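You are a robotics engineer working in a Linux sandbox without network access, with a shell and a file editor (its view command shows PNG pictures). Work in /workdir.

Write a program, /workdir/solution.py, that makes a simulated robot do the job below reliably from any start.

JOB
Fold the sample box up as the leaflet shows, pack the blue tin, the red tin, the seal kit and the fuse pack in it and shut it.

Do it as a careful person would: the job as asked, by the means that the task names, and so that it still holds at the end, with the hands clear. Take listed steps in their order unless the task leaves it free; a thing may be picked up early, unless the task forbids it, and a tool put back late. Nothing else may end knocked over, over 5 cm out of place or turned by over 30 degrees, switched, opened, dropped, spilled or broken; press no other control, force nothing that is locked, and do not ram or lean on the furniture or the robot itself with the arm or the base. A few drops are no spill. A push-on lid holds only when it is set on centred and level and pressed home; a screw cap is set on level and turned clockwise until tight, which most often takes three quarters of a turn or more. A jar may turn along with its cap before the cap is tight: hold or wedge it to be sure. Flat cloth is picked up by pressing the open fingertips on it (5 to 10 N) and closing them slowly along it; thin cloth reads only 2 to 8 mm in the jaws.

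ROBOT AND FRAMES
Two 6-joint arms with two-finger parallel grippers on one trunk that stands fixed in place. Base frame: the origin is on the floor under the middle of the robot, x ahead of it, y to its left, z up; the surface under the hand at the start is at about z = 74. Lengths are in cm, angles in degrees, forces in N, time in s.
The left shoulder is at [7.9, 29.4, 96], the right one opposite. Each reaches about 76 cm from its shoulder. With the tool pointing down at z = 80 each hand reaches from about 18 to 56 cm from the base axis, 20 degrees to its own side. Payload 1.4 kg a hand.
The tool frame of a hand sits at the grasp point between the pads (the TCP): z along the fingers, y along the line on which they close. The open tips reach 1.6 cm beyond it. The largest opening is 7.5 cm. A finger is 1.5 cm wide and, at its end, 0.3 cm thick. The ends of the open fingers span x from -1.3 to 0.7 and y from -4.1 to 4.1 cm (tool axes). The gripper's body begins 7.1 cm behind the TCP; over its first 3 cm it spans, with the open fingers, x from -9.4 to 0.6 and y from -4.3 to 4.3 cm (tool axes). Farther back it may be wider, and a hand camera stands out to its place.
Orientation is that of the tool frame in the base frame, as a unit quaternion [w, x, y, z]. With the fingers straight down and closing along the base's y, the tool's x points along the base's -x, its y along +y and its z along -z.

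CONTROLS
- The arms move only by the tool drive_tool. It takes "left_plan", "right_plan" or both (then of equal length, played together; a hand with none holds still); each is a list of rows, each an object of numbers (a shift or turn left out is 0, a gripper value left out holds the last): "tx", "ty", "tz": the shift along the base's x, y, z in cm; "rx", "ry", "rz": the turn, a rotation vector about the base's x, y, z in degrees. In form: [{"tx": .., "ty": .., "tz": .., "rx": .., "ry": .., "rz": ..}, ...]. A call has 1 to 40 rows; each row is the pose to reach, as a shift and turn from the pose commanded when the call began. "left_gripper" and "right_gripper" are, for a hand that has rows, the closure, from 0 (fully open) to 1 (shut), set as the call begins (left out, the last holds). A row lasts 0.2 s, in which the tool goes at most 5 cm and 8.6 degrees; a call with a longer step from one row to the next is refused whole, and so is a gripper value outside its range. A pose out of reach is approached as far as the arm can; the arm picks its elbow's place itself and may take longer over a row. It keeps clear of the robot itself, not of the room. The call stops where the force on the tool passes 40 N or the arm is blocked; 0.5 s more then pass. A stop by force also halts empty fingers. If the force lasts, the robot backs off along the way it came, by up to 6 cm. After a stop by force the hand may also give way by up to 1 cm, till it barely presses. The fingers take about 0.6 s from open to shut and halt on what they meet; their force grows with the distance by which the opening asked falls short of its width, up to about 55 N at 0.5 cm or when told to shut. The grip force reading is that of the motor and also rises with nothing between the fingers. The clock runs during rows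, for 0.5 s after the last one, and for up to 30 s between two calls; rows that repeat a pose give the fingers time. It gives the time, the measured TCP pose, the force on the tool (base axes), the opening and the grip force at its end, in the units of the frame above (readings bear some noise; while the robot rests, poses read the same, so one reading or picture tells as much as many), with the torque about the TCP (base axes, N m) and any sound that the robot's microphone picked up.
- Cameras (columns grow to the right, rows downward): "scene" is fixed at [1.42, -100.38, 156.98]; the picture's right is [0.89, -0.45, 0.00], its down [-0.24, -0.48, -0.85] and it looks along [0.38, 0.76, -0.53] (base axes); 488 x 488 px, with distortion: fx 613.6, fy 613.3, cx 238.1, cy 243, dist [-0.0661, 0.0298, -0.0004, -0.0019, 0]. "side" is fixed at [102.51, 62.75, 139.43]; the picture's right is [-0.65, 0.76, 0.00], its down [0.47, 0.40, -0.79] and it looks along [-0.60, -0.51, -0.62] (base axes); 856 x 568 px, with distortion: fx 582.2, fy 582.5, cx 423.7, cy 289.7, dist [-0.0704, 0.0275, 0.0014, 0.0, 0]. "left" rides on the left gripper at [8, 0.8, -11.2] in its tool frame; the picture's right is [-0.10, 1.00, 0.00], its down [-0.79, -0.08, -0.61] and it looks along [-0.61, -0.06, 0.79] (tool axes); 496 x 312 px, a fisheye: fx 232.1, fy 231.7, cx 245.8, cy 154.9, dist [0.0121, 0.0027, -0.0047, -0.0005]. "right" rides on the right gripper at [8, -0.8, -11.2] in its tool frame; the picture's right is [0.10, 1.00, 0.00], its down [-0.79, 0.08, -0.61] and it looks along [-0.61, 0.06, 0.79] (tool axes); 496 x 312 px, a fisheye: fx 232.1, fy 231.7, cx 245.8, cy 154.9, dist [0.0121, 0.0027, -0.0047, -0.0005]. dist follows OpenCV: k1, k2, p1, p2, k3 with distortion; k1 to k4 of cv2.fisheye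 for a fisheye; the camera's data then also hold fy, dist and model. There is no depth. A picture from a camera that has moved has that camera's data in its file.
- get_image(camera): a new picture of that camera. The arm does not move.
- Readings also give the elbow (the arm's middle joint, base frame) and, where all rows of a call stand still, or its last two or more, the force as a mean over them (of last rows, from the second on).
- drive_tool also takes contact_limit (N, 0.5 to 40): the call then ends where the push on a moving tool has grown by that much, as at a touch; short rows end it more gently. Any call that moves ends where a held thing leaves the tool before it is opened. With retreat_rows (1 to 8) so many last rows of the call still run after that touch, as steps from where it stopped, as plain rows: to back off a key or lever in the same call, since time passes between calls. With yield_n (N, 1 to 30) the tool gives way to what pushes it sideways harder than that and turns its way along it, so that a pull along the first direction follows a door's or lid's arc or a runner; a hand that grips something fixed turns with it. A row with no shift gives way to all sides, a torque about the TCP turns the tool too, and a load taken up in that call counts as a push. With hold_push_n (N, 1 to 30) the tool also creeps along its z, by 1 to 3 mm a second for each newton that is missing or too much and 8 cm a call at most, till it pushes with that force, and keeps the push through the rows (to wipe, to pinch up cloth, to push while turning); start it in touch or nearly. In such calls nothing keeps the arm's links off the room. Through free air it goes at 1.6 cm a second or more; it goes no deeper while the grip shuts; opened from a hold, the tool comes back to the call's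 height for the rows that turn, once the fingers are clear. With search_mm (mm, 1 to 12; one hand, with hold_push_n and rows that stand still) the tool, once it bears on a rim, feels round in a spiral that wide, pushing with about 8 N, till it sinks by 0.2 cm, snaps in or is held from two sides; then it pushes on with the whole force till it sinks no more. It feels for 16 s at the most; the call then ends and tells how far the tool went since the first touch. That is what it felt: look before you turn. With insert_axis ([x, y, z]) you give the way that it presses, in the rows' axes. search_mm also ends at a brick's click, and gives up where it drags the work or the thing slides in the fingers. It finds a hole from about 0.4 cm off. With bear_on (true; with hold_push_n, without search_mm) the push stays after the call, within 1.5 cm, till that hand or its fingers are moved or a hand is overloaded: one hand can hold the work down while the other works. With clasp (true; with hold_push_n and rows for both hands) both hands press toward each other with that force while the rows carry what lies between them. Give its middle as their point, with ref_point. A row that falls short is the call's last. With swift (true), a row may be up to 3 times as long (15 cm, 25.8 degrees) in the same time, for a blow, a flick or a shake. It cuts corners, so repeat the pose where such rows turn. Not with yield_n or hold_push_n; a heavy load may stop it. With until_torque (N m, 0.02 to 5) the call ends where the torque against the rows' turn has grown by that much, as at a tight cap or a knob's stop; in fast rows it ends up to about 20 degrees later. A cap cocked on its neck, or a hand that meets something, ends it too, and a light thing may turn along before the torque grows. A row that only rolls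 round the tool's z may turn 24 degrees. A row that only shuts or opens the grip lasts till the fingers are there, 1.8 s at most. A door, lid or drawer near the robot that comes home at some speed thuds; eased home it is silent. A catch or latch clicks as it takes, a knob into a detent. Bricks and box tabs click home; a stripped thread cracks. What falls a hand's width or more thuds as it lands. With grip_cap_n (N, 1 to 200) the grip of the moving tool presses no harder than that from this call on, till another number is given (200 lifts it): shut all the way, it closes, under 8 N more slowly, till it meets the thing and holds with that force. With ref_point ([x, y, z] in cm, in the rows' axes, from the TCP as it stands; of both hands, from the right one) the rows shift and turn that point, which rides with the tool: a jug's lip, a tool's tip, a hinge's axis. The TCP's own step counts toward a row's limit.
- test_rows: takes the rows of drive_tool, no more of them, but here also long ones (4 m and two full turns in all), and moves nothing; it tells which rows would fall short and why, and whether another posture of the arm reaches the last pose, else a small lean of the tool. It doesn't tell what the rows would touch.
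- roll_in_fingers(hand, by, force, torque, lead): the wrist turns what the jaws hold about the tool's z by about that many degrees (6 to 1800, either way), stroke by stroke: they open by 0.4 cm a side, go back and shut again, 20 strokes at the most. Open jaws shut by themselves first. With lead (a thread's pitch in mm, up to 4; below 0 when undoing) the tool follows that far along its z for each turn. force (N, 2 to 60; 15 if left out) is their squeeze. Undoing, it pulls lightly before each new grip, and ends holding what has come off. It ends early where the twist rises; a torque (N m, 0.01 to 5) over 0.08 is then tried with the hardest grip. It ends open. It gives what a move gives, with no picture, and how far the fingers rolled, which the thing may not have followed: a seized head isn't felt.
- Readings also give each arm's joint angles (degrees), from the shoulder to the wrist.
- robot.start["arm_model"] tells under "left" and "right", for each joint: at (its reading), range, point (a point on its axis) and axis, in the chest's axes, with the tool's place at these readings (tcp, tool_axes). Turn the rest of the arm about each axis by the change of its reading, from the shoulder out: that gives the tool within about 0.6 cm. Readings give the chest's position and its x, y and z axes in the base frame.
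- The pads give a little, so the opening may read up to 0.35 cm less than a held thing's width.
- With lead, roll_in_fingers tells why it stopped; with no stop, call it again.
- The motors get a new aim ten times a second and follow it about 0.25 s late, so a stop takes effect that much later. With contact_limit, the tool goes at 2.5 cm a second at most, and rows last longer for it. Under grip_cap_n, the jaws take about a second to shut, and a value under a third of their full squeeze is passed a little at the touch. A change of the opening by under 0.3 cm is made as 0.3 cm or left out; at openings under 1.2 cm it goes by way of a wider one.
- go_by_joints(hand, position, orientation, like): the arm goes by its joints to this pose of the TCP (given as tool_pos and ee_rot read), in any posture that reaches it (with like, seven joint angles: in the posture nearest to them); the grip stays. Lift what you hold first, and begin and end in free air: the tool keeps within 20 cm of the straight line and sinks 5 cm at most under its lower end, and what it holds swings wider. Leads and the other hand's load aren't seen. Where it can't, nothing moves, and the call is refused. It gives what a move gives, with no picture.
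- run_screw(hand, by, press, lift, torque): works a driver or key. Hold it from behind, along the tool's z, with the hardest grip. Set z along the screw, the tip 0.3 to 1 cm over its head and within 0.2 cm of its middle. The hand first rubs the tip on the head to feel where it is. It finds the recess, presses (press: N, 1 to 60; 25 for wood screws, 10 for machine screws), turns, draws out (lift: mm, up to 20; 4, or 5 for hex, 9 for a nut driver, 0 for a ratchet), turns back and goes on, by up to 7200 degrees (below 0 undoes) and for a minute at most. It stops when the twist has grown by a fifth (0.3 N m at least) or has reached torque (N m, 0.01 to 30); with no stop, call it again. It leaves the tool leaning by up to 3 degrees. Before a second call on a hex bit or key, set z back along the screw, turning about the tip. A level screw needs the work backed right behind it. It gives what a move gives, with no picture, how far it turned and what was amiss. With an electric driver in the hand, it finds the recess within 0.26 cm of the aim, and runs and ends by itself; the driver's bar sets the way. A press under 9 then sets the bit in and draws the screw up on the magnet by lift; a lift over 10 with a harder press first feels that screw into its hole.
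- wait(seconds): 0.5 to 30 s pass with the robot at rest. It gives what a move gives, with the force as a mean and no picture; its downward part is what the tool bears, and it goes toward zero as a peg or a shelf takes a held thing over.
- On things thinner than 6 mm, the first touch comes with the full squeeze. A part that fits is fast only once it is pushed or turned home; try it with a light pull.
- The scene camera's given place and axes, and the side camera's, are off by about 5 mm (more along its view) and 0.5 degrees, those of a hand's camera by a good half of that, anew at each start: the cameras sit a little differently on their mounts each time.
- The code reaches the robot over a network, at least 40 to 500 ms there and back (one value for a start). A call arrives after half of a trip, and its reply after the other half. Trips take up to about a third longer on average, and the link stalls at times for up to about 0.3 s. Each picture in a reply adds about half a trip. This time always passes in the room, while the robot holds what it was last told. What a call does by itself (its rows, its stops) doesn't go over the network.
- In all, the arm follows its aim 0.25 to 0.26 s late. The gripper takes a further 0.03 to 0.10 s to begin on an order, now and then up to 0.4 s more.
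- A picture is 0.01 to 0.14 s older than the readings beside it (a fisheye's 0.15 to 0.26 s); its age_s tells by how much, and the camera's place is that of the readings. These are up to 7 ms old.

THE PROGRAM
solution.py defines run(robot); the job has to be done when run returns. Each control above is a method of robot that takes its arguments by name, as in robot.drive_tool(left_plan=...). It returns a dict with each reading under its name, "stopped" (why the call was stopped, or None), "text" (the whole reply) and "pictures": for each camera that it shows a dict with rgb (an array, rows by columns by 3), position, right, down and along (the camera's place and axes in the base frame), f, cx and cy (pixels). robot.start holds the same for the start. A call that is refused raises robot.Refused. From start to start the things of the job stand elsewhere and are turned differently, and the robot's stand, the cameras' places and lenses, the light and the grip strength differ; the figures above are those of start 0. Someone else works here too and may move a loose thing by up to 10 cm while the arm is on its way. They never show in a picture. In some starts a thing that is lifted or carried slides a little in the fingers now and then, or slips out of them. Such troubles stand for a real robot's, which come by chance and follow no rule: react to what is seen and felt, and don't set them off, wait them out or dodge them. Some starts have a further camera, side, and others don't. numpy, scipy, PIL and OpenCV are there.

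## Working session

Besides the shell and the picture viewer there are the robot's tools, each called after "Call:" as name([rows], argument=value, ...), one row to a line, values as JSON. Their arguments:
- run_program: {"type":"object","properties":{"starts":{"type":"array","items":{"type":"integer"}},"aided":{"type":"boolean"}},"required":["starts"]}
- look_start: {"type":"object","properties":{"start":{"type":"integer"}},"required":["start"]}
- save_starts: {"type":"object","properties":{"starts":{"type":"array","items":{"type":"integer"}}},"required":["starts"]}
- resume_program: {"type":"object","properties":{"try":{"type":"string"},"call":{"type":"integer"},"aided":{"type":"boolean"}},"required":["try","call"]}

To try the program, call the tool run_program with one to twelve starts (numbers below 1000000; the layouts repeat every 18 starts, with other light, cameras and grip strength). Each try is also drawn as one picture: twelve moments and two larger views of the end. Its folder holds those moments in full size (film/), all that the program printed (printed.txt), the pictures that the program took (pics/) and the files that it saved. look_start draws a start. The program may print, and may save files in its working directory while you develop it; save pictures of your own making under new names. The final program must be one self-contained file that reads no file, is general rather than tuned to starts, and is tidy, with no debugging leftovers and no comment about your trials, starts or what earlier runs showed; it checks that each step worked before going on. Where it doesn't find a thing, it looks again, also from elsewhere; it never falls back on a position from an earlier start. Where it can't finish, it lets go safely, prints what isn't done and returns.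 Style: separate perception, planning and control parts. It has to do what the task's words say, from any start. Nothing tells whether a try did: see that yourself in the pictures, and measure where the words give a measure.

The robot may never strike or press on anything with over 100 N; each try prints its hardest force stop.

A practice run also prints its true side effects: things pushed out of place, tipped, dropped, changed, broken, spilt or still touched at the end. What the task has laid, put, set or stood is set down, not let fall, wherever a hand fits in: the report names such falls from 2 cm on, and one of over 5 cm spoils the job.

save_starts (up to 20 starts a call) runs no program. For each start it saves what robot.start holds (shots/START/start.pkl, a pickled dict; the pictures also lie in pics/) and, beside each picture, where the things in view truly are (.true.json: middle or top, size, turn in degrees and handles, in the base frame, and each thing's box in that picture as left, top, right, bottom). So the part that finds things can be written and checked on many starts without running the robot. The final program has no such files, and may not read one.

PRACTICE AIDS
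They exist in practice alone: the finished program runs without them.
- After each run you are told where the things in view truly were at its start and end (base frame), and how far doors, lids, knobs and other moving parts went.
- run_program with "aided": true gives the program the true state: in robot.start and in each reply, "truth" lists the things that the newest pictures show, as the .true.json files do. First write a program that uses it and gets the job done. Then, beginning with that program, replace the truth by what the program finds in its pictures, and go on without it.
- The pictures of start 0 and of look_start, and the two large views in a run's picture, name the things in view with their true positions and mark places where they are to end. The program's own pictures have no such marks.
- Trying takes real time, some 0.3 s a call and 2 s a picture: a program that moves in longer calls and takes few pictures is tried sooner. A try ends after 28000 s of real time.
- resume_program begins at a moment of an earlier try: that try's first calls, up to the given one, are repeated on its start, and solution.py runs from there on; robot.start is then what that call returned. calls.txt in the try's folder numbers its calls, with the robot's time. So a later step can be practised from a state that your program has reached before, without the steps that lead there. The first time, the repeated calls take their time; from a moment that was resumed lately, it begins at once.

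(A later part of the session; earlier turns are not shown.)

```bash
cd /workdir && sed -n 1,470p src/5_steps.py
```

```text
# =============================================================================
# The job
# =============================================================================
# --- getting to know the place -----------------------------------------------

# Poses for looking at the blank: shift from its base in x and to the arm's side, height, yaw, roll and pitch.
LOOKOUTS = ((-1, 6, 90, -10, 0, 0), (0, 4, 88, -80, -15, 0), (2, 5, 86, 10, -20, 0), (4, 2, 90, -30, 0, -15),
            (0, -2, 87, 15, 12, 5))


def locate_blank(place):
    for arm in place.arms:
        place.park(arm)
    views = [place.view(name, (0.6, 0.5)) for name in place.fixed] + [place.view(arm, (1, 3)) for arm in place.arms]
    fit = find_blank(views)
    if fit.support < 0.4:
        raise Trouble('the flat box is not found')
    place.box = fit.box


def sight_blank(place, arm):
    """An arm's views of the flat blank from several poses."""
    box, sightings = place.box, []
    for x, y, z, yaw, roll, pitch in LOOKOUTS:
        axes = turn(vec(roll * arm.side, pitch, 0)) @ turn(Z * yaw * arm.side) @ DOWN
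        wanted = Way(vec(min(box['x'], 42) + x, box['y'] + 6 * box.mirror + y * arm.side, z), axes)
        ways = [wanted.toward(Way(vec(38, 18 * arm.side, 87), axes), share) for share in np.linspace(0, 1, 12)]
        easy = (way for way in ways if arm.reaches(way, margin=6) and not arm.chain.stretch(way))
        place.travel(arm, next(easy, ways[-1]), OPEN)
        view = View(place.rig.picture(arm.hand), (1, 3))
        fit = fit_camera(box, view)
        if fit.support > 0.6:
            sightings.append(Sighting(arm.read(), view.position, fit, fit_mount(view, *arm.read()[:2])))
    place.park(arm)
    if len(sightings) < 3:
        raise Trouble(f'the {arm.hand} hand does not see the flat box well')
    return sightings


def calibrate(place):
    """Find the blank, and learn from it how far the arms and the cameras are off."""
    locate_blank(place)
    sightings = [sight_blank(place, arm) for arm in place.arms]
    errors, place.box, misfit = fit_arms([arm.chain for arm in place.arms], sightings, place.box)
    if misfit > 2.5:
        raise Trouble('the views of the flat box do not agree')
    for arm, (offsets, mount) in zip(place.arms, errors):
        arm.chain.offsets, arm.mount = offsets, mount
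        arm.way = arm.chain.actual(arm.command)
    views = [View(place.rig.picture(name), (0.6, 0.5)) for name in place.fixed]
    place.fixed = dict(zip(place.fixed, refine_box(place.box, views, {}).moves))


def sweep_views(place):
    """Views of the whole table."""
    views = []
    for arm in place.arms:
        place.travel(arm, Way(vec(42, 36 * arm.side, 93), tool_axes(lean(22, X), -X)), OPEN)
        views.append(place.view(arm))
        place.park(arm)
        views.append(place.view(arm))
    return views + [place.view(name) for name in place.fixed]


def take_stock(place):
    views = sweep_views(place)
    found = {name: find_thing(name, views, place.box) for name in THINGS}
    place.things = {name: thing for name, thing in found.items() if thing}
    place.top, place.edge = find_table(views, place.box, place.things.values())
    place.furniture = np.vstack([place.furniture[:1], find_furniture(place.top)])


# --- moving the things -------------------------------------------------------

def look_into_tray(place, name):
    """Find a thing in the tray from above, or give None."""
    arm = place.back
    place.park(place.front)
    place.approach(arm, lambda box: aim(box, vec(0, 1, 12), -Z, V), OPEN)
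    thing = find_packed(name, place.view(arm), place.box)
    place.park(arm)
    return thing


def find_again(place, name):
    """Look for a thing in the tray, if that is made, and all over the table."""
    place.things.pop(name, None)
    thing = place.box['front'] > 80 and look_into_tray(place, name) or find_thing(name, sweep_views(place), place.box)
    if thing is None:
        raise Trouble(f'the {name} is not found')
    place.things[name] = thing


def look_closely(place, arm, name):
    """Find a thing from a hand that hovers over where it was; tells whether it is still there."""
    before, view = place.things[name], place.view(arm)
    thing = find_packed(name, view, place.box) if before.in_tray else find_thing(name, [view], place.box, near=before)
    if thing is None:
        find_again(place, name)
        return False
    place.things[name] = thing = thing.but(yaw=before['yaw'] + wrap(2 * (thing['yaw'] - before['yaw'])) / 2)
    return norm(thing.foot - before.foot) < 2 and (thing.kind.round or abs(thing['yaw'] - before['yaw']) < 15)


def choose_grip(place, name, upright=False):
    thing = place.things[name]
    arm = max(place.arms, key=lambda arm: arm.side * thing['y'])
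    room, best, least = place.room(arm, without=name), None, np.inf
    for cost, grip in grips(thing, arm):
        if cost > (0 if upright else least):
            break
        way = holding_way(thing.foot, grip.heading, grip.slant)
        spare, stretch = usable(arm, way, room, grip.gap), arm.chain.stretch(way, way.backed(6))
        cost += 3 * max(0, 4 - spare) + 1.5 * stretch
        if spare > 0.5 and cost < least and not (upright and stretch > 9):
            best, least = grip, cost
    return best


def pick(place, name, upright=False):
    """Take a thing up. Gives the grip, or None if no grip of the kind asked for reaches it."""
    for _ in range(5):
        if name not in place.things:
            find_again(place, name)
        grip, before = choose_grip(place, name, upright), place.things[name]
        if grip is None:
            return None
        arm = grip.arm
        planned = holding_way(before.foot, grip.heading, grip.slant)
        place.travel(arm, planned.backed(6), OPEN, 14)
        if not look_closely(place, arm, name):
            continue
        thing = place.things[name]
        grip = grip._replace(heading=grip.heading + (0 if thing.kind.round else thing['yaw'] - before['yaw']))
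        way = holding_way(thing.foot, grip.heading, grip.slant)
        if not arm.reaches(way) or arm.chain.stretch(way) > arm.chain.stretch(planned) + 8:
            continue
        arm.move(way.backed(3), way, gap=grip.gap, step=1.5)
        arm.grip(0, rows=6, cap=14)
        if abs(arm.gap - grip.width) < 0.7:
            arm.holding = grip
            arm.move(way.shifted(Z * 2), way.backed(4).shifted(Z * 2), step=2)
            return grip
        arm.grip(grip.gap)
        arm.move(way.backed(6))
    raise Trouble(f'the {name} cannot be taken')


def set_down(place, arm, foot, heading):
    grip = arm.holding
    way, thing = holding_way(foot, heading, grip.slant), place.things[grip.name]
    arm.move(way.shifted(Z * 1.5), step=2)
    arm.move(way.shifted(-Z * 0.4), step=0.6)
    arm.grip(min(OPEN, arm.gap + 1.2), rows=3)
    arm.holding = None
    place.things[grip.name] = thing.but(x=foot[0], y=foot[1], z=foot[2], yaw=thing['yaw'] + heading - grip.heading)
    arm.move(way.backed(3), way.backed(7), step=2)


def set_aside(place, arm, taken):
    """Set what an arm holds down on a spot that is easy to reach and lies outside the cells that are taken."""
    grip, shoulder, room = arm.holding, arm.chain.joints[0], place.room(arm)
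    thing = place.things[grip.name]
    others = [other for other in place.things.values() if other is not thing]
    for foot in free_spots(thing, others, place.top & (taken == 0), shoulder):
        heading = grip.heading + atan(*(foot - shoulder)[1::-1]) - atan(*(thing.foot - shoulder)[1::-1])
        way = holding_way(foot, heading, grip.slant)
        if usable(arm, way, room, OPEN) > 1.5:
            place.travel(arm, way.shifted(Z * 4))
            return set_down(place, arm, foot, heading)
    raise Trouble(f'there is no room for the {grip.name}')


def put_aside(place, name, taken):
    grip = pick(place, name)
    if grip is None:
        raise Trouble(f'the {name} is out of reach')
    set_aside(place, grip.arm, taken)


def make_room(place):
    """Move the things aside that lie where the box is folded."""
    swept = swept_cells(place.box)
    for name, thing in list(place.things.items()):
        if sample(distance_to(swept), on_grid(thing.corners())).min() < 2:
            put_aside(place, name, swept)
    for arm in place.arms:
        place.park(arm)


# --- folding -----------------------------------------------------------------

def slide_blank(place, station):
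    """Slide the box to a place, under two hands that press on its base and on its lid."""
    arms = {place.front: (-6, 20), place.back: (22, -20)}
    goal = place.box.placed(*station)

    def way(box, arm, z, press=0, pull=NONE):
        v, slant = arms[arm]
        tip, push = goal.local(box.world(vec(along[arm], v, z))), pull @ goal.frame()[0] - Z * press
        return aim(goal, tip, lean(slant, V), -U, push=push)

    def both(ways_for, step):
        place.rig.play({arm: arm.rows(ways_for(arm), step) for arm in arms})

    def pulling(arm, path):
        pulls = [6 * unit(way(b, arm, 0).position - way(a, arm, 0).position) for a, b in zip(path, path[1:])]
        return [way(box, arm, CARD, 12, pull) for box, pull in zip(path, pulls[:1] + pulls)]

    for _ in range(5):
        if place.box.distance(goal) < 1.4:
            return
        farthest = -1.5 if place.box['far front ear'] > 30 else 1 if place.box['far side'] > 20 else 7
        along = {arm: np.clip(38 - (place.box.world(V * v)[0] + goal.world(V * v)[0]) / 2, -7, farthest)
                 for arm, (v, _) in arms.items()}
        place.travel(place.back, way(place.box, place.back, 7), 0, 15)
        place.approach(place.front, lambda box: way(box, place.front, 7), 0, 15, helpers=[place.back])
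        if norm(place.back.way.tip - way(place.box, place.back, 7).tip) > 3:
            continue
        path = slide_path(place.box, goal)
        both(lambda arm: [way(path[0], arm, 1.5), way(path[0], arm, CARD, 12)], 2)
        ways = {arm: pulling(arm, path) for arm in arms}
        ends = {arm: arm.pose().tip + ways[arm][-1].tip - ways[arm][0].tip for arm in arms}
        count = int(place.box.distance(goal) / 3) + 2
        place.rig.play({arm: arm.rows([a.toward(b, (i + 1) / count) for a, b in zip([arm.way] + ways[arm], ways[arm])
                                       for i in range(count)]) for arm in arms})
        for _ in range(3):
            lags = {arm: (ends[arm] - arm.pose().tip) * (1, 1, 0) for arm in arms}
            if max(map(norm, lags.values())) > 0.3:
                both(lambda arm: [arm.way.shifted(lags[arm] / max(1, norm(lags[arm]) / 1.5))], 0.5)
        both(lambda arm: [way(goal, arm, CARD, 6), way(goal, arm, 3), way(goal, arm, 7)], 2)
        place.box = goal
        place.look(place.front, place.back)
    if place.box.distance(goal) > 2.5:
        raise Trouble('the box does not slide to its place')


def bite(place, edge, angle, peak=0):
    """Raise a panel further, and if it stands high enough fold it over as far as peak, so that its crease takes a set.

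    Tells whether the fingers got as far as that.
    """
    arm, plan = place.front, Bite(place.box, edge, angle)
    rock = next((rock for rock in range(26 if angle < 8 else 40, 14, -2)
                 if arm.reaches(plan.rocked(rock, 6 - 2 * plan.steep), plan.rocked(rock, 3), margin=3 if edge.outward @ U > 0 else 9)), 16)
    out, moment, over = float(angle > 12), -0.5 if angle < 8 else -0.2, False
    arm.move(plan.way(height=6, out=out), plan.way(height=1.2, out=out), gap=OPEN, step=2.5)
    arm.move(plan.way(height=0.7, out=out), plan.way(height=0.5), plan.way(), plan.way(press=plan.PRESS, moment=moment), step=1.5)
    try:
        if not plan.steep:
            arm.move(plan.way(gap=plan.span, press=plan.PRESS, moment=moment), gap=plan.span - 1, cap=10)
            arm.grip(plan.span - 1, cap=13)
        for r in np.linspace(0, rock, 5)[1:]:
            gap = max(plan.gap(r, 90 + r), arm.gap - (1.1 if plan.steep else 0.45))
            arm.move(plan.rocked(r, gap + 0.15), gap=gap, cap=13 if plan.steep else 10, spin=5.5)
        over = plan.steep and arm.gap < plan.gap(rock, 90 + rock) + 0.9
        for share in (0.3, 0.55, 0.8, 1) if over else ():
            r = rock - 7 * share
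            gap = plan.gap(r, 90 + rock + (peak - 90 - rock) * share)
            arm.move(*2 * [plan.way(r, gap, press=plan.PRESS + 3, moment=-0.2)], gap=min(gap, arm.gap - 0.3), cap=34)
    except Trouble:
        arm.move(plan.rocked(rock, arm.gap))
    place.rig.wait(3)
    arm.move(plan.way(10, press=3), gap=OPEN)
    arm.move(plan.way(height=2), plan.way(height=8))
    return over


def brace_way(box, v, toward, z=CARD, press=0, slant=25):
    """Shut fingers that hold the box down, with the hand leaning out of the other's way."""
    return aim(box, vec(0, v, z), lean(slant, toward), -toward, push=-Z * press)


def brace(place, arm, v, toward, press, slant=25):
    if arm.bracing:
        return
    before = place.box
    place.approach(arm, lambda box: brace_way(box, v, toward, 8, 0, slant), 0, 15)
    if place.box.distance(before) < 1.3:
        place.box = before
    arm.move(brace_way(place.box, v, toward, 1.2, 0, slant), brace_way(place.box, v, toward, CARD, press, slant), step=2)
    arm.bracing = True


def unbrace(arm):
    arm.bracing = False
    arm.move(arm.pose(), arm.pose().shifted(Z * 8))


def raise_side(place, side):
    name, ears = side + ' side', [f'{side} {end} ear' for end in ENDS]
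    station, creases, folds = FOR_FAR_SIDE, doubts(8, name), 0
    if side == 'near':
        overhanging = place.edge + 16.3 > FOR_NEAR_SIDE[0]
        station = (place.edge + 13, *FOR_NEAR_SIDE[1:]) if overhanging else FOR_NEAR_SIDE
    for count in range(16):
        if place.box.distance(place.box.placed(*station)) > (3 if count else 1.4):
            slide_blank(place, station)
        watch = brace_way(place.box.placed(*station), 22, -V, 13)
        if norm(place.back.way.tip - watch.tip) > 1:
            place.travel(place.back, watch, 0, 15)
        place.approach(place.front, lambda box: Bite(box, EDGES[name], box[name]).way(height=8), OPEN,
                       helpers=[place.back], creases=creases)
        angle = place.box[name]
        folds += angle > 66
        if angle > 89 - min(folds, 8):
            return
        if bite(place, EDGES[name], angle, min(170, 156 + 5 * max(1, folds))):
            place.expect({name: max(angle, 70)})
            creases = {name: 35, **doubts(18, *ears)}
        else:
            place.expect({name: angle + 13})
            creases = doubts(22, name)
    raise Trouble(f'the {name} does not stay up')


def fold_ear(place, arm, side, end):
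    name, inward, out = f'{side} {end} ear', -U * SIDES[side], V * ENDS[end]

    def way(box, angle, height=0, off=0, moment=0, least=-90):
        along, facing = (out * cos(a) + inward * sin(a) for a in (angle, max(angle, least)))
        tip = out * EAR_CREASE - inward * (HALF_WIDTH + off) + along * (5.2 if side == 'far' else 3.7) + Z * (3 + height)
        return aim(box, tip, -Z, facing * SIDES[side], twist=np.cross(out, inward) * moment)

    def first(box):
        """The least angle at which the wrist can line the fingers up with the ear."""
        return next((a for a in box[name] + np.arange(0, 60, 3) if arm.reaches(way(box, a), way(box, a, 5), margin=4)), 40)

    def over(box, height):
        return way(box, box[name], height, 3 * cos(box[side + ' side']), least=first(box))

    place.approach(arm, lambda box: over(box, 5), 5, creases=doubts(10, name))
    box, angle = place.box, first(place.box)
    arm.move(over(box, 3), over(box, 0), step=1.5)
    arm.settle()
    arm.move(over(box, 0).toward(way(box, angle), 0.5), way(box, angle), gap=1.5, cap=30)
    arm.grip(0)
    if not 0.08 < arm.gap < 0.7:
        raise Trouble(f'the {name} is not between the fingers')
    arm.move(*[way(box, a, moment=0.08) for a in (20, 45, 75, 105, 135, 161, 161) if a > angle])
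    arm.move(way(box, 125), way(box, 88))
    held = arm.gap > 0.08
    arm.grip(2.5)
    arm.move(way(box, 88, 5))
    place.expect({name: 82})
    place.look(arm, place.other(arm), creases=doubts(25, name))
    if not held or place.box[name] < 30:
        raise Trouble(f'the {name} does not stay in')
    place.expect({name: 82})


def fold_ears(place, end):
    arm, holder = (place.front, place.back)[::-ENDS[end]]
    if place.box.distance(place.box.placed(*FOR_FRONT)) > 2.5:
        slide_blank(place, FOR_FRONT)
    place.travel(arm, brace_way(place.box, 20 * ENDS[end], -V * ENDS[end], 11))
    brace(place, holder, -16.5 * ENDS[end], V * ENDS[end], 15)
    for side in SIDES:
        if place.box[f'{side} {end} ear'] < 70:
            fold_ear(place, arm, side, end)
    unbrace(holder)


def raise_front(place):
    """Lift the box by its near side to get a finger under the front flap, and push the front wall up."""
    arm, holder = place.front, place.back

    def holding(box, z, push=NONE):
        return aim(box, vec(-HALF_WIDTH - 2.5 * cos(box['near side']), 6, z), -Z, V, push=push)

    def under(v, z, push=(0, 0)):
        return astride(place.box, v, z, 45, -2.8, push, u=-0.5)

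    if place.box.distance(place.box.placed(*FOR_FRONT)) > 2.5:
        slide_blank(place, FOR_FRONT)
    place.travel(arm, under(-23, 9), 5.6)
    place.approach(holder, lambda box: holding(box, 8), 4.5, helpers=[arm])
    holder.move(holding(place.box, 7), holding(place.box, 2), step=2)
    holder.grip(0, rows=3, cap=50)
    if not 0.08 < holder.gap < 0.7:
        raise Trouble('the near side is not between the fingers')
    holder.move(holding(place.box, 4.8))
    arm.move(under(-23, 4), under(-21.5, 0.5), under(-17.8, 0.5), step=2)
    holder.move(holding(place.box, 2, vec(0, -3, -12)), step=1.5)
    arm.move(under(*behind_front(15, 8.7)), under(*behind_front(30, 8.3)), step=1)
    arm.move(*[under(*behind_front(angle, radius)) for angle, radius in ((50, 6.8), (70, 6), (91, 6))], step=1.5)
    place.rig.wait(3)
    arm.move(under(*behind_front(60, 6)), under(-15.5, 4), under(-21, 9.5))
    holder.move(holding(place.box, 2), gap=3)
    holder.move(holding(place.box, 8))
    place.expect({'front': 50})
    place.look(holder, arm, creases=doubts(14, 'front'))
    if place.box['front'] < 35:
        raise Trouble('the front wall does not stay up')


def roll_front(place):
    """Sweep the top and the inner wall over the ears and squeeze the inner wall against the front wall.

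    A first sweep close to the wall breaks the crease of the top, which has to take most of the bend. The second one
    lets the front wall lean outward, since leaning inward it jams the sides and the ears.
    """
    arm = place.front

    def lead(v, z, push=(0, 0), slant=25, gap=5.8):
        return astride(place.box, v, z, slant, gap / 2, push)

    def trail(v, z, push=(0, 0), slant=45, gap=5.8):
        return astride(place.box, v, z, slant, -gap / 2, push)

    def sweep(radius, out, pushes, slant):
        for a, push in pushes.items():
            arm.move(lead(radius * sin(a) - 0.45 * cos(a) - HALF_DEPTH - out, WALL + 0.15 + radius * cos(a), push, slant), step=0.5)

    if place.box['front'] < 30:
        raise_front(place)
    brace(place, place.back, 4.5, -V, 20, 33)
    bend = place.box['top'] + place.box['inner']
    if bend < 80:
        place.travel(arm, lead(-21, 8, slant=45), 5.8)
        arm.move(lead(-17.5, 5.5, slant=45), *[lead(*behind_front(angle, 8), 45) for angle in (55, 72, 90)], step=1.5)
        if bend < 25:
            sweep(3.2, 0, {20: (5.5, -1), 40: (5, -3.5), 60: (3, -6)}, 35)
            arm.move(lead(-9, 8.4, slant=30), lead(-10.5, 8.8, slant=30), step=1)
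        sweep(4.1, 0.4, {50: (0, -2), 75: (-1, -6), 95: (-2, -8), 110: (-2.5, -7)}, 22)
        descent = (-5.5, 2.7, (-2, -6), 8, 5), (-5.7, 1.5, (-1, -5), 0, 4.3)
    else:
        place.travel(arm, trail(-18, 7), 5.8)
        arm.move(trail(-15, 2), *[trail(*behind_front(angle, 2.9)) for angle in (52, 72, 90)], step=1)
        arm.move(trail(-9.4, 3, (8, -1), 50, 3.5), gap=3.5)
        arm.move(trail(-9.4, 3, (7, -3), 25, 3.5), step=0.5, spin=3)
        descent = (-6, 3.4, (4, -9), 5, 3.5), (-6.5, 2.3, (2, -8), 0, 3), (-7, 1.5, (0, -6), 0, 2.5)
    for v, z, push, slant, gap in descent:
        for pull in (0, 2, 4):
            arm.move(lead(v - pull / 4, z, vec(*push) - (pull, 0), slant, gap), gap=gap, step=0.6, spin=4)
            if arm.pose().tip[2] < arm.way.tip[2] + 0.8:
                break
    arm.move(lead(-8.4, 1.4, (0, -3), 0, 1), gap=0, cap=30, step=0.5, spin=3)
    arm.grip(0)
    for count in range(8 if arm.gap < 3 else 0):
        if count == 4:
            arm.grip(3)
        arm.grip(0, cap=60)
        place.rig.wait(1.5)
        if arm.gap < 1.1:
            break
    if not 0.6 < arm.gap < 1.4 or arm.pose().tip[2] > arm.way.tip[2] + 1:
        place.expect({'front': 52, 'top': 35, 'inner': 30})
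        raise Trouble('the inner wall does not lie against the front wall')
    place.expect({'front': 90, 'top': 75, 'inner': 105, **{side + ' side': 88 for side in SIDES},
                  **{side + ' front ear': 90 for side in SIDES}})


def click_home(place):
    """Pinch the doubled wall and bear down and outward, so that the inner wall creeps down till its tabs click home."""
    arm = place.front

    def pinch(z, down=0, out=0):
        return aim(place.box, vec(-1.5, FRONT_RIDGE, z), -Z, -U, push=vec(0, -out, -down), twist=-U * 0.02 * out)

    if place.box['front'] < 80 or place.box['top'] + place.box['inner'] < 155:
        roll_front(place)
    elif arm.gap > 2:
        place.approach(arm, lambda box: front_way(box, z=10), 3)
        brace(place, place.back, 4.5, -V, 20, 33)
        arm.move(pinch(6), pinch(1.9), step=2)
    for cap, down, out in ((20, 27, 15), (26, 30, 15), (16, 28, 17), (34, 31, 15)):
        if place.rig.clicks >= 2:
            break
        arm.move(arm.pose(), gap=1.8)
```

```bash
cd /workdir && sed -n 470,890p src/5_steps.py
```

```text
        arm.move(arm.pose(), gap=1.8)
        arm.move(pinch(1.9))
        arm.grip(0, rows=6, cap=cap)
        if arm.gap < 0.55:
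            raise Trouble('the doubled wall is not between the fingers')
        arm.move(pinch(1.3, down, out), step=0.7)
        for _ in range(8):
            if place.rig.clicks < 2:
                place.rig.wait(2.5)
        arm.move(pinch(1.4, 3))
    arm.move(arm.pose(), gap=2.2)
    arm.move(pinch(8))
    unbrace(place.back)
    if place.rig.clicks < 2:
        raise Trouble('the tabs do not click home')
    place.expect({'top': 80, 'inner': 100})


def seat_wall(place):
    """Press on the ridge of the doubled wall with the flank of the shut fingers, which drives the tabs all the way in."""
    arm = place.front

    def bearing(z, down=0):
        return astride(place.box, -6.6, z, 45, push=(0, -down), u=0)

    place.approach(arm, lambda box: front_way(box, z=10), 0, 45)
    arm.move(bearing(8))
    arm.move(bearing(5.2), bearing(4.2, 18), step=0.7)
    place.rig.wait(2)
    arm.move(bearing(5.2), bearing(8), step=1.5)
    place.expect({'top': 90, 'inner': 90})


def front_way(box, push=0, z=2.0, pitch=0):
    """The hand that holds the tray by its front wall."""
    return aim(box, vec(-1.5, FRONT_RIDGE, z), lean(pitch, U), -U, push=-Z * push)


def take_tray(place):
    arm = place.front
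    if arm.gap < 1.4 and norm(arm.way.tip - front_way(place.box).tip) < 2:
        return
    place.approach(arm, lambda box: front_way(box, z=10), 3)
    arm.move(front_way(place.box, z=6), front_way(place.box), step=2)
    arm.grip(0, rows=3, cap=50)
    if not 0.5 < arm.gap < 1.4:
        raise Trouble('the front wall is not between the fingers')


def shift_tray(place, station):
    take_tray(place)
    goal = place.box.placed(*station)
    place.front.move(front_way(place.box, z=2.2), front_way(goal, z=2.2), front_way(goal), step=1.5, spin=3)
    place.box = goal
    if place.front.gap < 0.5:
        raise Trouble('the tray has slipped out of the fingers')


def leave_tray(place):
    place.front.move(front_way(place.box))
    place.front.grip(2.5)
    place.front.move(front_way(place.box, z=9))
    for arm in place.arms:
        place.park(arm)


def fetch_tray(place):
    """Bring the tray back within easy reach of both hands, if it has been moved."""
    if place.box.distance(place.box.placed(*FOR_PACKING)) > 4:
        shift_tray(place, FOR_PACKING)
        leave_tray(place)


def pinch_again(place, pitch):
    """Take a new hold of the front wall, with the fingers leaning along it."""
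    place.front.grip(2.2)
    place.front.move(front_way(place.box, pitch=pitch))
    place.front.grip(0, rows=3, cap=50)


def break_back(place):
    """Pin the back wall and swing the tray up about its crease, so that this crease gives and not that of the lid."""
    arm, holder = place.back, place.front

    def pin(z, press=0):
        return astride(place.box, 11.6, z, -55, push=(0, -press), u=0)

    def swing(*angles):
        holder.move(*[front_way(place.box.but(tilt=-angle), pitch=25) for angle in angles], step=2, spin=4)

    place.travel(arm, pin(9), 0, 15)
    place.look(holder, arm)
    arm.move(pin(2), pin(CARD, 20), step=2)
    pinch_again(place, 25)
    swing(15, 30, 40, 47)
    place.rig.wait(2)
    swing(35, 22)
    arm.move(pin(2), pin(13))
    swing(10, 0)
    pinch_again(place, 0)
    place.expect({'back': 16})


def raise_lid(place):
    """Get the fingers under the end of the lid, and swing the lid and the back wall up."""
    arm, holder = place.back, place.front

    def under(v, z, push=(0, 0)):
        return astride(place.box, v, z, -60, push=push, u=0)

    def pushing(back, lid, along, push):
        return under(*on_lid(back, lid, along, 0.3)[1:], slope(lid)[1][1:] * push)

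    place.travel(arm, astride(place.box.placed(*FOR_LID), 28, 15, -45, u=0), 0, 15)
    shift_tray(place, FOR_LID)
    if place.box['back'] < 10:
        break_back(place)
    place.travel(arm, under(41, 8), 0, 15)
    place.look(holder, arm, creases=doubts(10, 'back', 'lid'))
    holder.move(front_way(place.box.but(tilt=10)), spin=3)
    arm.move(under(39, 3.5), under(31, 3.5), step=2)
    holder.move(front_way(place.box, 12), spin=3)
    arm.move(pushing(25, 25, 18.5, 1), pushing(45, 47, 17.5, 1), pushing(58, 64, 16, 1.5), pushing(66, 75, 12, 2),
             pushing(74, 86, 8.5, 3), pushing(86, 102, 7, 4), pushing(95, 118, 7, 4), step=1.5)
    place.rig.wait(4)
    arm.move(pushing(80, 95, 8, 2), pushing(66, 75, 12, 1), pushing(52, 60, 17, 1), pushing(35, 42, 19, 0), pushing(28, 30, 25, 0), step=2.5)
    place.expect({'back': 38, 'lid': 8})
    place.look(arm, holder, creases=doubts(12, 'back', 'lid'))
    if place.box['back'] < 22:
        raise Trouble('the back wall does not stay up')


def crease_over(place, name, way_for, peak):
    """Pinch a panel of the lid and fold it over; way_for(angle, back, moment) gives the hand's way."""
    arm, angle = place.back, place.box[name]
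    arm.move(way_for(angle, 3), way_for(angle), step=2)
    arm.grip(0, rows=4, cap=50)
    if not 0.08 < arm.gap < 0.7:
        raise Trouble(f'the {name} is not between the fingers')
    arm.move(*[way_for(a, 0, 0.2) for a in (*np.linspace(angle, peak, 7)[1:], peak)])
    place.rig.wait(3)
    rest = 0.645 * (peak - 13)
    arm.move(way_for((peak + rest) / 2, 0, 0.1), way_for(rest))
    arm.grip(2.5)
    arm.move(way_for(rest, 4))
    place.expect({name: rest - 2})


def bend_wing(place, side):
    name, out = side + ' wing', U * SIDES[side]
    arm, holder = place.back, place.front
    steepness = 57 if side == 'far' else 71 if place.box[name] < 30 else 64
    tilt = np.clip(steepness - place.box['back'] - place.box['lid'], 8, 32)

    def way(angle, back=0, moment=0):
        box = place.box
        rise = box['back'] - np.clip(0.15 * (angle - 60), 0, 10) * (side == 'near' and moment > 0)
        along, inner = slope(rise + box['lid'])
        across = out * cos(angle) + inner * sin(angle)
        tip = on_lid(rise, rise + box['lid'], 13.2 + back, -CARD / 2) + out * WING_CREASE + across * 2.7
        clear = np.clip(0.26 * (angle - 90), 0, 18)
        return aim(box, tip, -along * cos(clear) - across * sin(clear), -across, twist=np.cross(out, inner) * moment)

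    if place.box[name] > 75:
        return
    shift_tray(place, FOR_WINGS)
    place.travel(arm, aim(place.box, vec(2 * SIDES[side], 39, 20), lean(35, -V), V), 6)
    holder.move(front_way(place.box.but(tilt=tilt), 4), spin=4)
    place.expect({'tilt': 0.92 * tilt, 'back': place.box['back'] + 0.07 * tilt})
    place.travel(arm, way(place.box[name], 6), 6)
    place.look(arm, holder, creases=doubts(6, 'back', name))
    crease_over(place, name, way, 160)
    place.travel(arm, aim(place.box.but(tilt=0), vec(2 * SIDES[side], 39, 20), lean(35, -V), V))
    holder.move(front_way(place.box.but(tilt=0)), spin=4)
    place.expect({'tilt': 0})
    place.look(arm, holder, creases=doubts(12, 'back', name))
    if place.box[name] < 65:
        raise Trouble(f'the {name} does not stay bent')


def bend_flap(place):
    arm, holder = place.back, place.front

    def way(angle, back=0, moment=0):
        box = place.box
        rise = box['back'] + (20 - box['back']) * np.clip((angle - 15) / 85, 0, 1) * (moment > 0)
        across = slope(rise + box['lid'] + angle)[0]
        tip = on_lid(rise, rise + box['lid'], LID, -CARD / 2) + U + across * (1.4 + back)
        return aim(box, tip, -across, -U, twist=U * moment)

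    if place.box['flap'] > 45:
        return
    shift_tray(place, FOR_PACKING)
    holder.move(front_way(place.box, 12))
    place.travel(arm, way(place.box['flap'], 7), 6)
    place.look(arm, holder, creases=doubts(6, 'back', 'flap'))
    crease_over(place, 'flap', way, 100)
    arm.move(*[above for above in (way(place.box['flap'], back) for back in (5, 6.5, 8)) if arm.reaches(above)] or [arm.way])
    place.look(arm, holder, creases=doubts(12, 'back', 'flap'))
    if place.box['flap'] < 40:
        raise Trouble('the flap does not stay bent')
    leave_tray(place)


# --- packing and shutting ----------------------------------------------------

def lay_in_tray(place, arm):
    thing = place.things[arm.holding.name]
    others = [place.things[name] for name in place.packed]

    def slot(box):
        for foot, heading in slots(box, thing, others, arm):
            if arm.reaches(holding_way(foot, heading), holding_way(foot, heading).shifted(Z * 7)):
                return foot, heading
        raise Trouble(f'no place in the box is free for the {arm.holding.name}')

    place.approach(arm, lambda box: holding_way(*slot(box)).shifted(Z * 7))
    arm.move(holding_way(*slot(place.box)).shifted(Z * 7))
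    set_down(place, arm, *slot(place.box))


def pack(place, name):
    fetch_tray(place)
    for _ in range(3):
        grip = pick(place, name, upright=True)
        if grip is None and place.things[name].in_tray:
            break
        if grip is None:
            put_aside(place, name, cells_under(place.box.outlines()))
            continue
        lay_in_tray(place, grip.arm)
        look_closely(place, grip.arm, name)
        place.park(grip.arm)
        if place.things[name].in_tray and lies_well(place.things[name], place.box):
            break
    if not place.things[name].in_tray:
        raise Trouble(f'the {name} does not lie in the box')
    place.packed.append(name)


def stop_way(box, v=-13, z=7):
    """Shut fingers before the front wall, where they keep the box from sliding."""
    return astride(box, v, z, 45, u=0)


def crease_lid(place):
    """Swing the lid nearly shut once, so that its crease takes a set."""
    arm, holder = place.back, place.front

    def pushing(back, lid, along=15.3, off=0, push=1.2):
        return astride(place.box, *on_lid(back, lid, along, off)[1:], -45, 3.7, slope(lid)[1][1:] * push, u=0)

    fetch_tray(place)
    place.approach(holder, lambda box: front_way(box, z=10), 0, 45, creases=doubts(6, 'back', 'lid'))
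    place.travel(holder, stop_way(place.box))
    holder.move(stop_way(place.box, -9.6, 2.5))
    back, lid = place.box['back'], place.box['back'] + place.box['lid']
    place.travel(arm, pushing(back, lid, 24, 0, 0), 7.4)
    arm.move(pushing(back, lid, 21, 3, 0), pushing(back, lid, 15.3, 2.5, 0), step=2)
    arm.move(pushing(45, 48), pushing(60, 68), pushing(78, 90), step=2)
    arm.move(*[pushing(84, lid) for lid in (110, 130, 145, 158)], step=1.2)
    place.rig.wait(3)
    arm.move(pushing(80, 140), pushing(70, 115), pushing(55, 90), pushing(42, 70, 15.3, 2), step=2)
    arm.move(arm.way.shifted(place.box.frame()[0] @ vec(0, 10, 3)))
    place.expect({'back': 37, 'lid': 32})
    place.look(holder, arm, creases=doubts(12, 'back', 'lid'))
    if place.box['lid'] < 15:
        raise Trouble('the lid takes no crease')


def backing_way(box, push):
    """Shut fingers behind the back wall."""
    return astride(box, HALF_DEPTH + CARD, 3.9, -60, 0, (-push, -push / 2), u=0)


def pressing_way(box, lid, slant, push=(0, 0), along=14.7):
    """One finger on the lid, with the other beyond its front edge."""
    return astride(box, *on_lid(90, lid, along)[1:], slant, 2.3, push, u=0)


def tuck_flap(place):
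    """One hand brings the lid down and backs it up; the other takes it astride its front edge and steers the flap in."""
    arm, guide, rest = place.back, place.front, np.clip(place.box['flap'], 50, 62)

    def pushing(back, lid, push=3.5, slant=40, off=0):
        return astride(place.box, *on_lid(back, lid, 6, off)[1:], -slant, -3.7, slope(lid)[1][1:] * push, u=0)

    def force(flap):
        return 6 * np.clip((flap - rest) / (100 - rest), 0, 1)

    def tucking(lid, flap):
        along, inner = slope(lid + flap)
        tip = on_lid(90, lid, LID, -CARD / 2) + along * 3.2 - inner * CARD / 2
        slant = lid - 180 + np.degrees(np.arcsin((3.2 * sin(flap) + CARD / 2) / 4.6))
        return astride(place.box, *tip[1:], slant, -2.3, inner[1:] * force(flap) + (0, -1.5), u=0)

    def together(way, backing):
        place.rig.play({guide: guide.rows([way], 0.7, 4), arm: arm.rows([backing_way(place.box, backing)], 0.7)})

    fetch_tray(place)
    place.approach(guide, lambda box: front_way(box, z=10), 0, 45)
    back, lid = place.box['back'], place.box['back'] + place.box['lid']
    place.travel(guide, stop_way(place.box))
    guide.move(stop_way(place.box, -9.6, 2.5))
    place.travel(arm, pushing(back, lid, 0, 55, 6), 7.4)
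    arm.move(pushing(back, lid, 0, 55, 2))
    arm.move(pushing(back, lid, 0, 55), pushing(60, 110, slant=48), pushing(75, 135), pushing(90, 151), step=1.5)
    guide.move(astride(place.box, -15, 7, 35, u=0), astride(place.box, -15, 16, 20, u=0), tucking(143, rest), gap=4.6)
    guide.move(tucking(157, rest), step=0.8)
    arm.move(arm.way.backed(4), backing_way(place.box, 0).backed(4), step=2)
    arm.grip(0, rows=4, cap=45)
    arm.move(backing_way(place.box, 0), backing_way(place.box, 2), step=1)
    for lid, flap in ((157, (rest + 88) / 2), (157, 88), (158, 102), (163, 102), (169, 100)):
        together(tucking(lid, flap), 2 + 1.15 * force(flap))
    together(pressing_way(place.box, 173, 18, (4, -5), 13.4), 7)
    together(pressing_way(place.box, 173, 5, (0, -4)), 3)


def press_lid(place):
    """Press the lid home. The pause between the two pushes frees a flap that has caught on what is packed."""
    arm, guide = place.back, place.front
    for seconds in (1, 8):
        guide.move(pressing_way(place.box, 173, 5), step=0.7)
        guide.move(pressing_way(place.box, 182, 0, (1, -15)), step=0.7)
        place.rig.wait(seconds)
    arm.move(backing_way(place.box, 0).backed(0.5), backing_way(place.box, 0).backed(9), step=2)
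    guide.move(pressing_way(place.box, 178, 0), pressing_way(place.box, 160, 5), step=1)
    guide.move(astride(place.box, -14, 12, 30, u=0))


def shut_lid(place):
    if place.box['back'] + place.box['lid'] < 165:
        tuck_flap(place)
    else:
        place.approach(place.front, lambda box: pressing_way(box, 155, 5), 4.6)
        place.travel(place.back, backing_way(place.box, 0).backed(6), 0, 45)
        place.back.move(backing_way(place.box, 0), backing_way(place.box, 2), step=1)
    press_lid(place)
    place.expect({'back': 88, 'lid': 93, 'flap': 86, 'far wing': 88, 'near wing': 88})
    place.look(place.front, place.back, creases=doubts(12, 'back', 'lid'))
    for arm in place.arms:
        place.park(arm)
    if place.box['back'] + place.box['lid'] < 165:
        place.expect({'back': 50, 'lid': 45, 'flap': 57})
    if place.box['back'] + place.box['lid'] < 178:
        raise Trouble('the lid does not stay shut')


# --- the whole job -----------------------------------------------------------

def release(place, arm):
    """Free a hand gently and draw it back."""
    if arm.holding and arm.gap < 2:
        place.things.pop(arm.holding.name)
        arm.holding = None
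    if arm.holding:
        set_aside(place, arm, cells_under(place.box.outlines()))
    if arm is place.front and place.box and place.box['tilt']:
        place.expect({'tilt': 0})
        arm.move(front_way(place.box), spin=4)
    pose, arm.bracing = arm.pose(), False
    if place.room(arm).clearance(arm.balls()) < 2:
        arm.move(pose, gap=min(OPEN, arm.gap + 2) if arm.gap > 0.08 else None)
        backs = [way for way in (pose.backed(7), pose.shifted(Z * 7), pose.backed(4)) if arm.reaches(way)]
        arm.move(*backs[:1] or [pose], step=2)


def let_go(place):
    """Get both hands out of the way, as far as that can be done."""
    for action in (release, Workplace.park):
        for arm in (place.back, place.front):
            try:
                action(place, arm)
            except Trouble as trouble:
                print(f'the {arm.hand} hand is not clear yet: {trouble}')


Step = namedtuple('Step', 'name action arguments creases', defaults=((), ()))
FRONT, LID_CREASES = ['front', 'top', 'inner'], ['back', 'lid']
STEPS = [Step('find the box', calibrate),
         Step('find the things', take_stock),
         Step('make room', make_room),
         *[Step(f'raise the {side} side', raise_side, [side], [f'{side} side', f'{side} front ear', f'{side} back ear'])
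           for side in ('near', 'far')],
         *[Step(f'fold the {end} ears in', fold_ears, [end], [f'{side} {end} ear' for side in SIDES]) for end in ENDS],
         Step('raise the front wall', raise_front, [], FRONT),
         Step('roll the front wall over', roll_front, [], FRONT),
         Step('lock the tabs', click_home, [], FRONT),
         Step('press the inner wall home', seat_wall),
         Step('raise the lid', raise_lid, [], LID_CREASES),
         *[Step(f'bend the {side} wing', bend_wing, [side], ['back', f'{side} wing']) for side in SIDES],
         Step('bend the flap', bend_flap, [], ['back', 'flap']),
         *[Step(f'pack the {name}', pack, [name]) for name in THINGS],
         Step('crease the lid', crease_lid, [], LID_CREASES),
         Step('shut the lid', shut_lid, [], LID_CREASES)]


def attempt(place, step, tries=4):
    """Do a step; after a trouble let go, look what state the box is in and try again. Tells whether it is done."""
    for count in range(tries):
        try:
            if count and place.top is not None:
                place.look(*place.arms, creases=doubts(30, *step.creases))
            step.action(place, *step.arguments)
            return True
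        except (Trouble, place.rig.robot.Refused) as trouble:
            print(f'{step.name}: {trouble}')
            let_go(place)
    return False


def run(robot):
    place = Workplace(robot)
    for index, step in enumerate(STEPS):
        if not attempt(place, step):
            print('Not done:', ', '.join(step.name for step in STEPS[index:]))
            return
    print('The box is folded, packed and shut.')
```

```bash
cd /workdir && cat src/4_control.py; cat dev/s.sh; ls dev; ls runs/160_start315/pics | grep png | tail -22
```

```text
# =============================================================================
# Control
# =============================================================================

Row = namedtuple('Row', 'command way')


class Arm:
    """One arm: it goes by ways, and makes their pushes by leading the soft joints."""

    def __init__(self, rig, hand):
        self.rig, self.hand, self.side = rig, hand, 1 if hand == 'left' else -1
        self.chain, self.mount = Chain(rig.reply, hand), np.zeros(6)
        self.command = self.way = self.read()
        self.holding, self.bracing, self.trim = None, False, NONE

    @property
    def gap(self):
        return self.rig.reply[self.hand + '_finger_gap']

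    def read(self):
        w, x, y, z = self.rig.reply[self.hand + '_ee_rot']
        return Way(vec(*self.rig.reply[self.hand + '_tool_pos']), Rotation.from_quat((x, y, z, w)).as_matrix())

    def pose(self):
        return self.chain.actual(self.read(), self.way)

    def balls(self):
        return self.chain.balls(self.chain.solve(self.pose())[0], self.gap)

    def anchor(self, command):
        """Command a pose outright. Rows count from the commanded pose, which a stop leaves in doubt."""
        x, y, z, w = Rotation.from_matrix(command.axes).as_quat().tolist()
        try:
            self.rig.note(self.rig.robot.go_by_joints(hand=self.hand, position=command.position.tolist(), orientation=[w, x, y, z],
                                                      like=self.rig.reply[self.hand + '_joint angles']))
        except self.rig.robot.Refused:
            pass
        self.command = command

    def resync(self):
        self.anchor(self.read())
        self.way = self.chain.actual(self.command)

    def astray(self):
        read = self.read()
        return norm(read.position - self.command.position) > 1.1 or norm(turn_of(read.axes @ self.command.axes.T)) > 2

    def reaches(self, *ways, margin=2):
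        return all(self.chain.margin(way) > margin for way in ways)

    def rows(self, ways, step=4.0, spin=7.5):
        def command(way):
            _, angles, shortfall = self.chain.drive(way)
            if shortfall > 3:
                raise Trouble(f'the {self.hand} arm is too short for a move')
            return self.chain.way(angles).shifted(self.trim)

        def count(a, b, step, spin):
            return max(1, int(np.ceil(max(norm(b.position - a.position) / step, norm(turn_of(b.axes @ a.axes.T)) / spin))))

        rows = [Row(self.command, self.way)]
        for goal in ways:
            first = rows[-1]
            for share in np.linspace(0, 1, count(first.command, command(goal), step, spin) + 1)[1:]:
                way, last = first.way.toward(goal, share), rows[-1].command
                target = command(way)
                parts = count(last, target, 4.7, 8.3)
                rows += [Row(last.toward(target, (part + 1) / parts), way) for part in range(parts)]
        return rows[1:]

    def plan(self, rows):
        steps, spin = [], NONE
        for row in rows:
            short = turn_of(row.command.axes @ self.command.axes.T)
            spin = min(short, short - 360 * unit(short), key=lambda other: norm(other - spin))
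            steps.append(np.r_[row.command.position - self.command.position, spin])
        return {self.hand + '_plan': [dict(zip(('tx', 'ty', 'tz', 'rx', 'ry', 'rz'), step.tolist())) for step in steps]}

    def move(self, *ways, gap=None, cap=None, step=4.0, spin=7.5):
        self.rig.play({self: self.rows(ways, step, spin)}, gap, cap)

    def grip(self, gap, rows=1, cap=None):
        self.rig.play({self: [Row(self.command, self.way)] * rows}, gap, cap)

    def settle(self):
        """Make up for sag and friction in free air. The correction is kept until the hand travels on."""
        for _ in range(3):
            lag = self.way.tip - self.pose().tip
            if norm(lag) < 0.25:
                break
            self.trim = np.clip(self.trim + lag, -1.2, 1.2)
            self.move(self.way)

    def allows(self, rows):
        """Whether the robot would go through these rows without falling short."""
        every = len(rows) // 40 + 1
        return 'short by' not in self.rig.robot.test_rows(**self.plan(rows[::-every][::-1]))['text']


class Rig:
    """The robot, with its latest readings and what it has heard."""

    def __init__(self, robot):
        self.robot, self.reply, self.clicks = robot, robot.start, 0
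        self.arms = [Arm(self, hand) for hand in ('right', 'left')]
        self.tints = {name: table_tint(picture) for name, picture in robot.start['pictures'].items()}

    def listen(self, reply):
        self.clicks += sum(line.count('click') for line in reply['text'].splitlines() if line.startswith('heard'))
        return reply

    def note(self, reply):
        self.reply = self.listen(reply)

    def wait(self, seconds):
        self.note(self.robot.wait(seconds=seconds))
        stopped = self.reply['stopped']
        if stopped:
            for arm in self.arms:
                arm.resync()
            raise Trouble(f'the robot stopped ({stopped})')

    def picture(self, camera):
        return dict(self.listen(self.robot.get_image(camera=camera))['pictures'][camera], table=self.tints[camera])

    def play(self, plans, gap=None, cap=None):
        """Go through the rows of one or both arms. Card that slides in the fingers or a small shortfall doesn't end the move."""
        while any(plans.values()):
            length = min(20, max(map(len, plans.values())))
            played = {arm: (rows + length * [rows[-1] if rows else Row(arm.command, arm.way)])[:length]
                      for arm, rows in plans.items()}
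            call = {} if cap is None else {'grip_cap_n': cap}
            for arm, rows in played.items():
                call.update(arm.plan(rows))
                if gap is not None:
                    call[arm.hand + '_gripper'] = float(np.clip(1 - gap / OPEN, 0, 1))
            self.note(self.robot.drive_tool(**call))
            stopped, text = self.reply['stopped'], self.reply['text']
            idle = {arm: arm.way for arm in self.arms if arm not in plans}
            for arm in self.arms:
                if stopped or f'{arm.hand} hand out of reach' in text:
                    arm.resync()
                elif arm in played:
                    arm.command, arm.way = played[arm][-1]
            if 'left the tool' in (stopped or '') and not any(arm.holding for arm in plans):
                self.play({arm: arm.rows([way]) for arm, way in idle.items()})
                done = int(re.search(r'stopped in row (\d+)', text)[1])
                plans = {arm: arm.rows([row.way for row in rows[done:] or played[arm][-1:]]) for arm, rows in plans.items()}
            elif stopped or not all(arm.way.resembles(rows[-1].way) for arm, rows in played.items()):
                raise Trouble(f'a move was cut short ({stopped or "out of reach"})')
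            elif 'out of reach' in text:
                plans = {arm: arm.rows([row.way for row in rows[length:]]) for arm, rows in plans.items()}
            else:
                plans = {arm: rows[length:] for arm, rows in plans.items()}


class Workplace:
    """What is known of the box, the things and the table, with the looking and travelling that rest on it."""

    def __init__(self, robot):
        self.rig = Rig(robot)
        self.arms = self.rig.arms
        self.fixed = {name: np.zeros(6) for name in ('scene', 'side') if name in robot.start['pictures']}
        self.box, self.things, self.packed = None, {}, []
        self.top, self.edge, self.furniture = None, None, np.full((1, 3), 999.0)

    @property
    def front(self):
        """The arm on the side of the front wall."""
        return self.arms[bool(self.box) and self.box.mirror < 0]

    @property
    def back(self):
        return self.other(self.front)

    def other(self, arm):
        return self.arms[arm is self.arms[0]]

    def expect(self, changes):
        self.box = self.box.but(changes)

    def view(self, camera, slack=(0.4, 0.4)):
        """A new view from an arm or from a fixed camera."""
        if camera in self.fixed:
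            return View(self.rig.picture(camera), slack).moved(self.fixed[camera])
        view = View(self.rig.picture(camera.hand), slack)
        return view.moved(camera_move(camera.read(), camera.pose(), camera.mount, view.position))

    def look(self, *arms, creases=None):
        """Find the box anew, and the angles of the creases that are in doubt. The first arm's view decides where it is."""
        slack = 0.08 if any(arm.bracing for arm in self.arms) else 1.5
        spread = {'x': slack, 'y': slack, 'yaw': 2 * slack, **(creases or {})}
        cameras, views = [*arms, *self.fixed], []
        for camera in cameras:
            views.append(self.view(camera, (0.4, 0.4) if views else (0.1, 0.25)))
            if creases and len(views) < min(3, len(cameras)):
                continue
            fit = fit_box(self.box, views, spread)
            if fit.support > 0.6 and max(fit.doubt['x'], fit.doubt['y']) < 0.4:
                break
        else:
            guesses = [self.box.but(x=self.box['x'] + x, y=self.box['y'] + y) for x in (-6, 0, 6) for y in (-6, 0, 6)]
            guess = max((search_box(guess, views, {'x': 8, 'y': 8, 'yaw': 15}) for guess in guesses),
                        key=lambda guess: overlap(guess, views))
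            fit = max(fit, fit_box(guess, views, {**spread, 'x': 1.5, 'y': 1.5, 'yaw': 3}), key=lambda fit: fit.support)
            if fit.support < 0.35:
                raise Trouble('the box is not seen as it should be')
        self.box = fit.box
        return fit

    def room(self, arm, without=None):
        held = arm.holding and arm.holding.name
        points = [self.furniture] + ([self.box.surface()] if self.box else [])
        points += [thing.corners() for name, thing in self.things.items() if name not in (without, held)]
        return Room(np.vstack(points), self.other(arm).balls())

    def travel(self, arm, goal, gap=None, cap=None):
        """Take a hand through free air to a pose."""
        load, arm.trim = self.things[arm.holding.name].radius if arm.holding else 0, NONE
        found = routes(arm.chain, arm.pose(), goal, self.room(arm), max(arm.gap, gap or 0), load)
        for route, _ in zip(found, range(8)):
            rows = arm.rows(route + [goal])
            if len(rows) < 5 or arm.allows(rows):
                self.rig.play({arm: rows}, gap, cap)
                if arm.astray():
                    arm.anchor(arm.command)
                return
        raise Trouble(f'the {arm.hand} hand finds no free way')

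    def approach(self, arm, way_for, gap=None, cap=None, helpers=(), **look):
        """Travel to a pose that goes with the box and look from there; follow the box if it has been moved."""
        for _ in range(4):
            before = self.box
            self.travel(arm, way_for(before), gap, cap)
            self.look(arm, *helpers, **look)
            if self.box.distance(before) < 2.5:
                return
        raise Trouble('the box does not keep its place')

    def park(self, arm):
        rest = Way(vec(31, 38 * arm.side, 95), DOWN)
        if norm(arm.way.position - rest.position) > 1 or arm.gap < 7:
            self.travel(arm, rest, OPEN)


printf "import sys; sys.path.insert(0,'/workdir/dev')\nfrom harness import go\ndef run(robot):\n    go(robot,$1)\n" > /workdir/solution.py
__pycache__
b.sh
build.sh
c.sh
cal1.py
cal2.py
cal3.py
cal_all.pkl
cam.py
ctl.py
dry.py
ed.py
f.sh
final_153.py
final_160.py
geo.py
grip.py
harness.py
job_src.py
joints.txt
kfit.py
kin.py
l.sh
l2.sh
lid.py
lk.py
log.txt
model.py
mont.py
ov.py
pic.py
pre1.py
r.sh
rig.py
s.sh
scan1.py
steps.py
t.py
t1.py
t2.py
t3.py
tips.py
top.py
v.py
526_right.png
527_scene.png
528_side.png
536_left.png
537_right.png
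538_scene.png
551_left.png
552_right.png
553_scene.png
559_left.png
560_right.png
561_scene.png
570_left.png
571_right.png
572_scene.png
582_right.png
595_right.png
603_right.png
609_right.png
621_right.png
630_right.png
639_right.png
```

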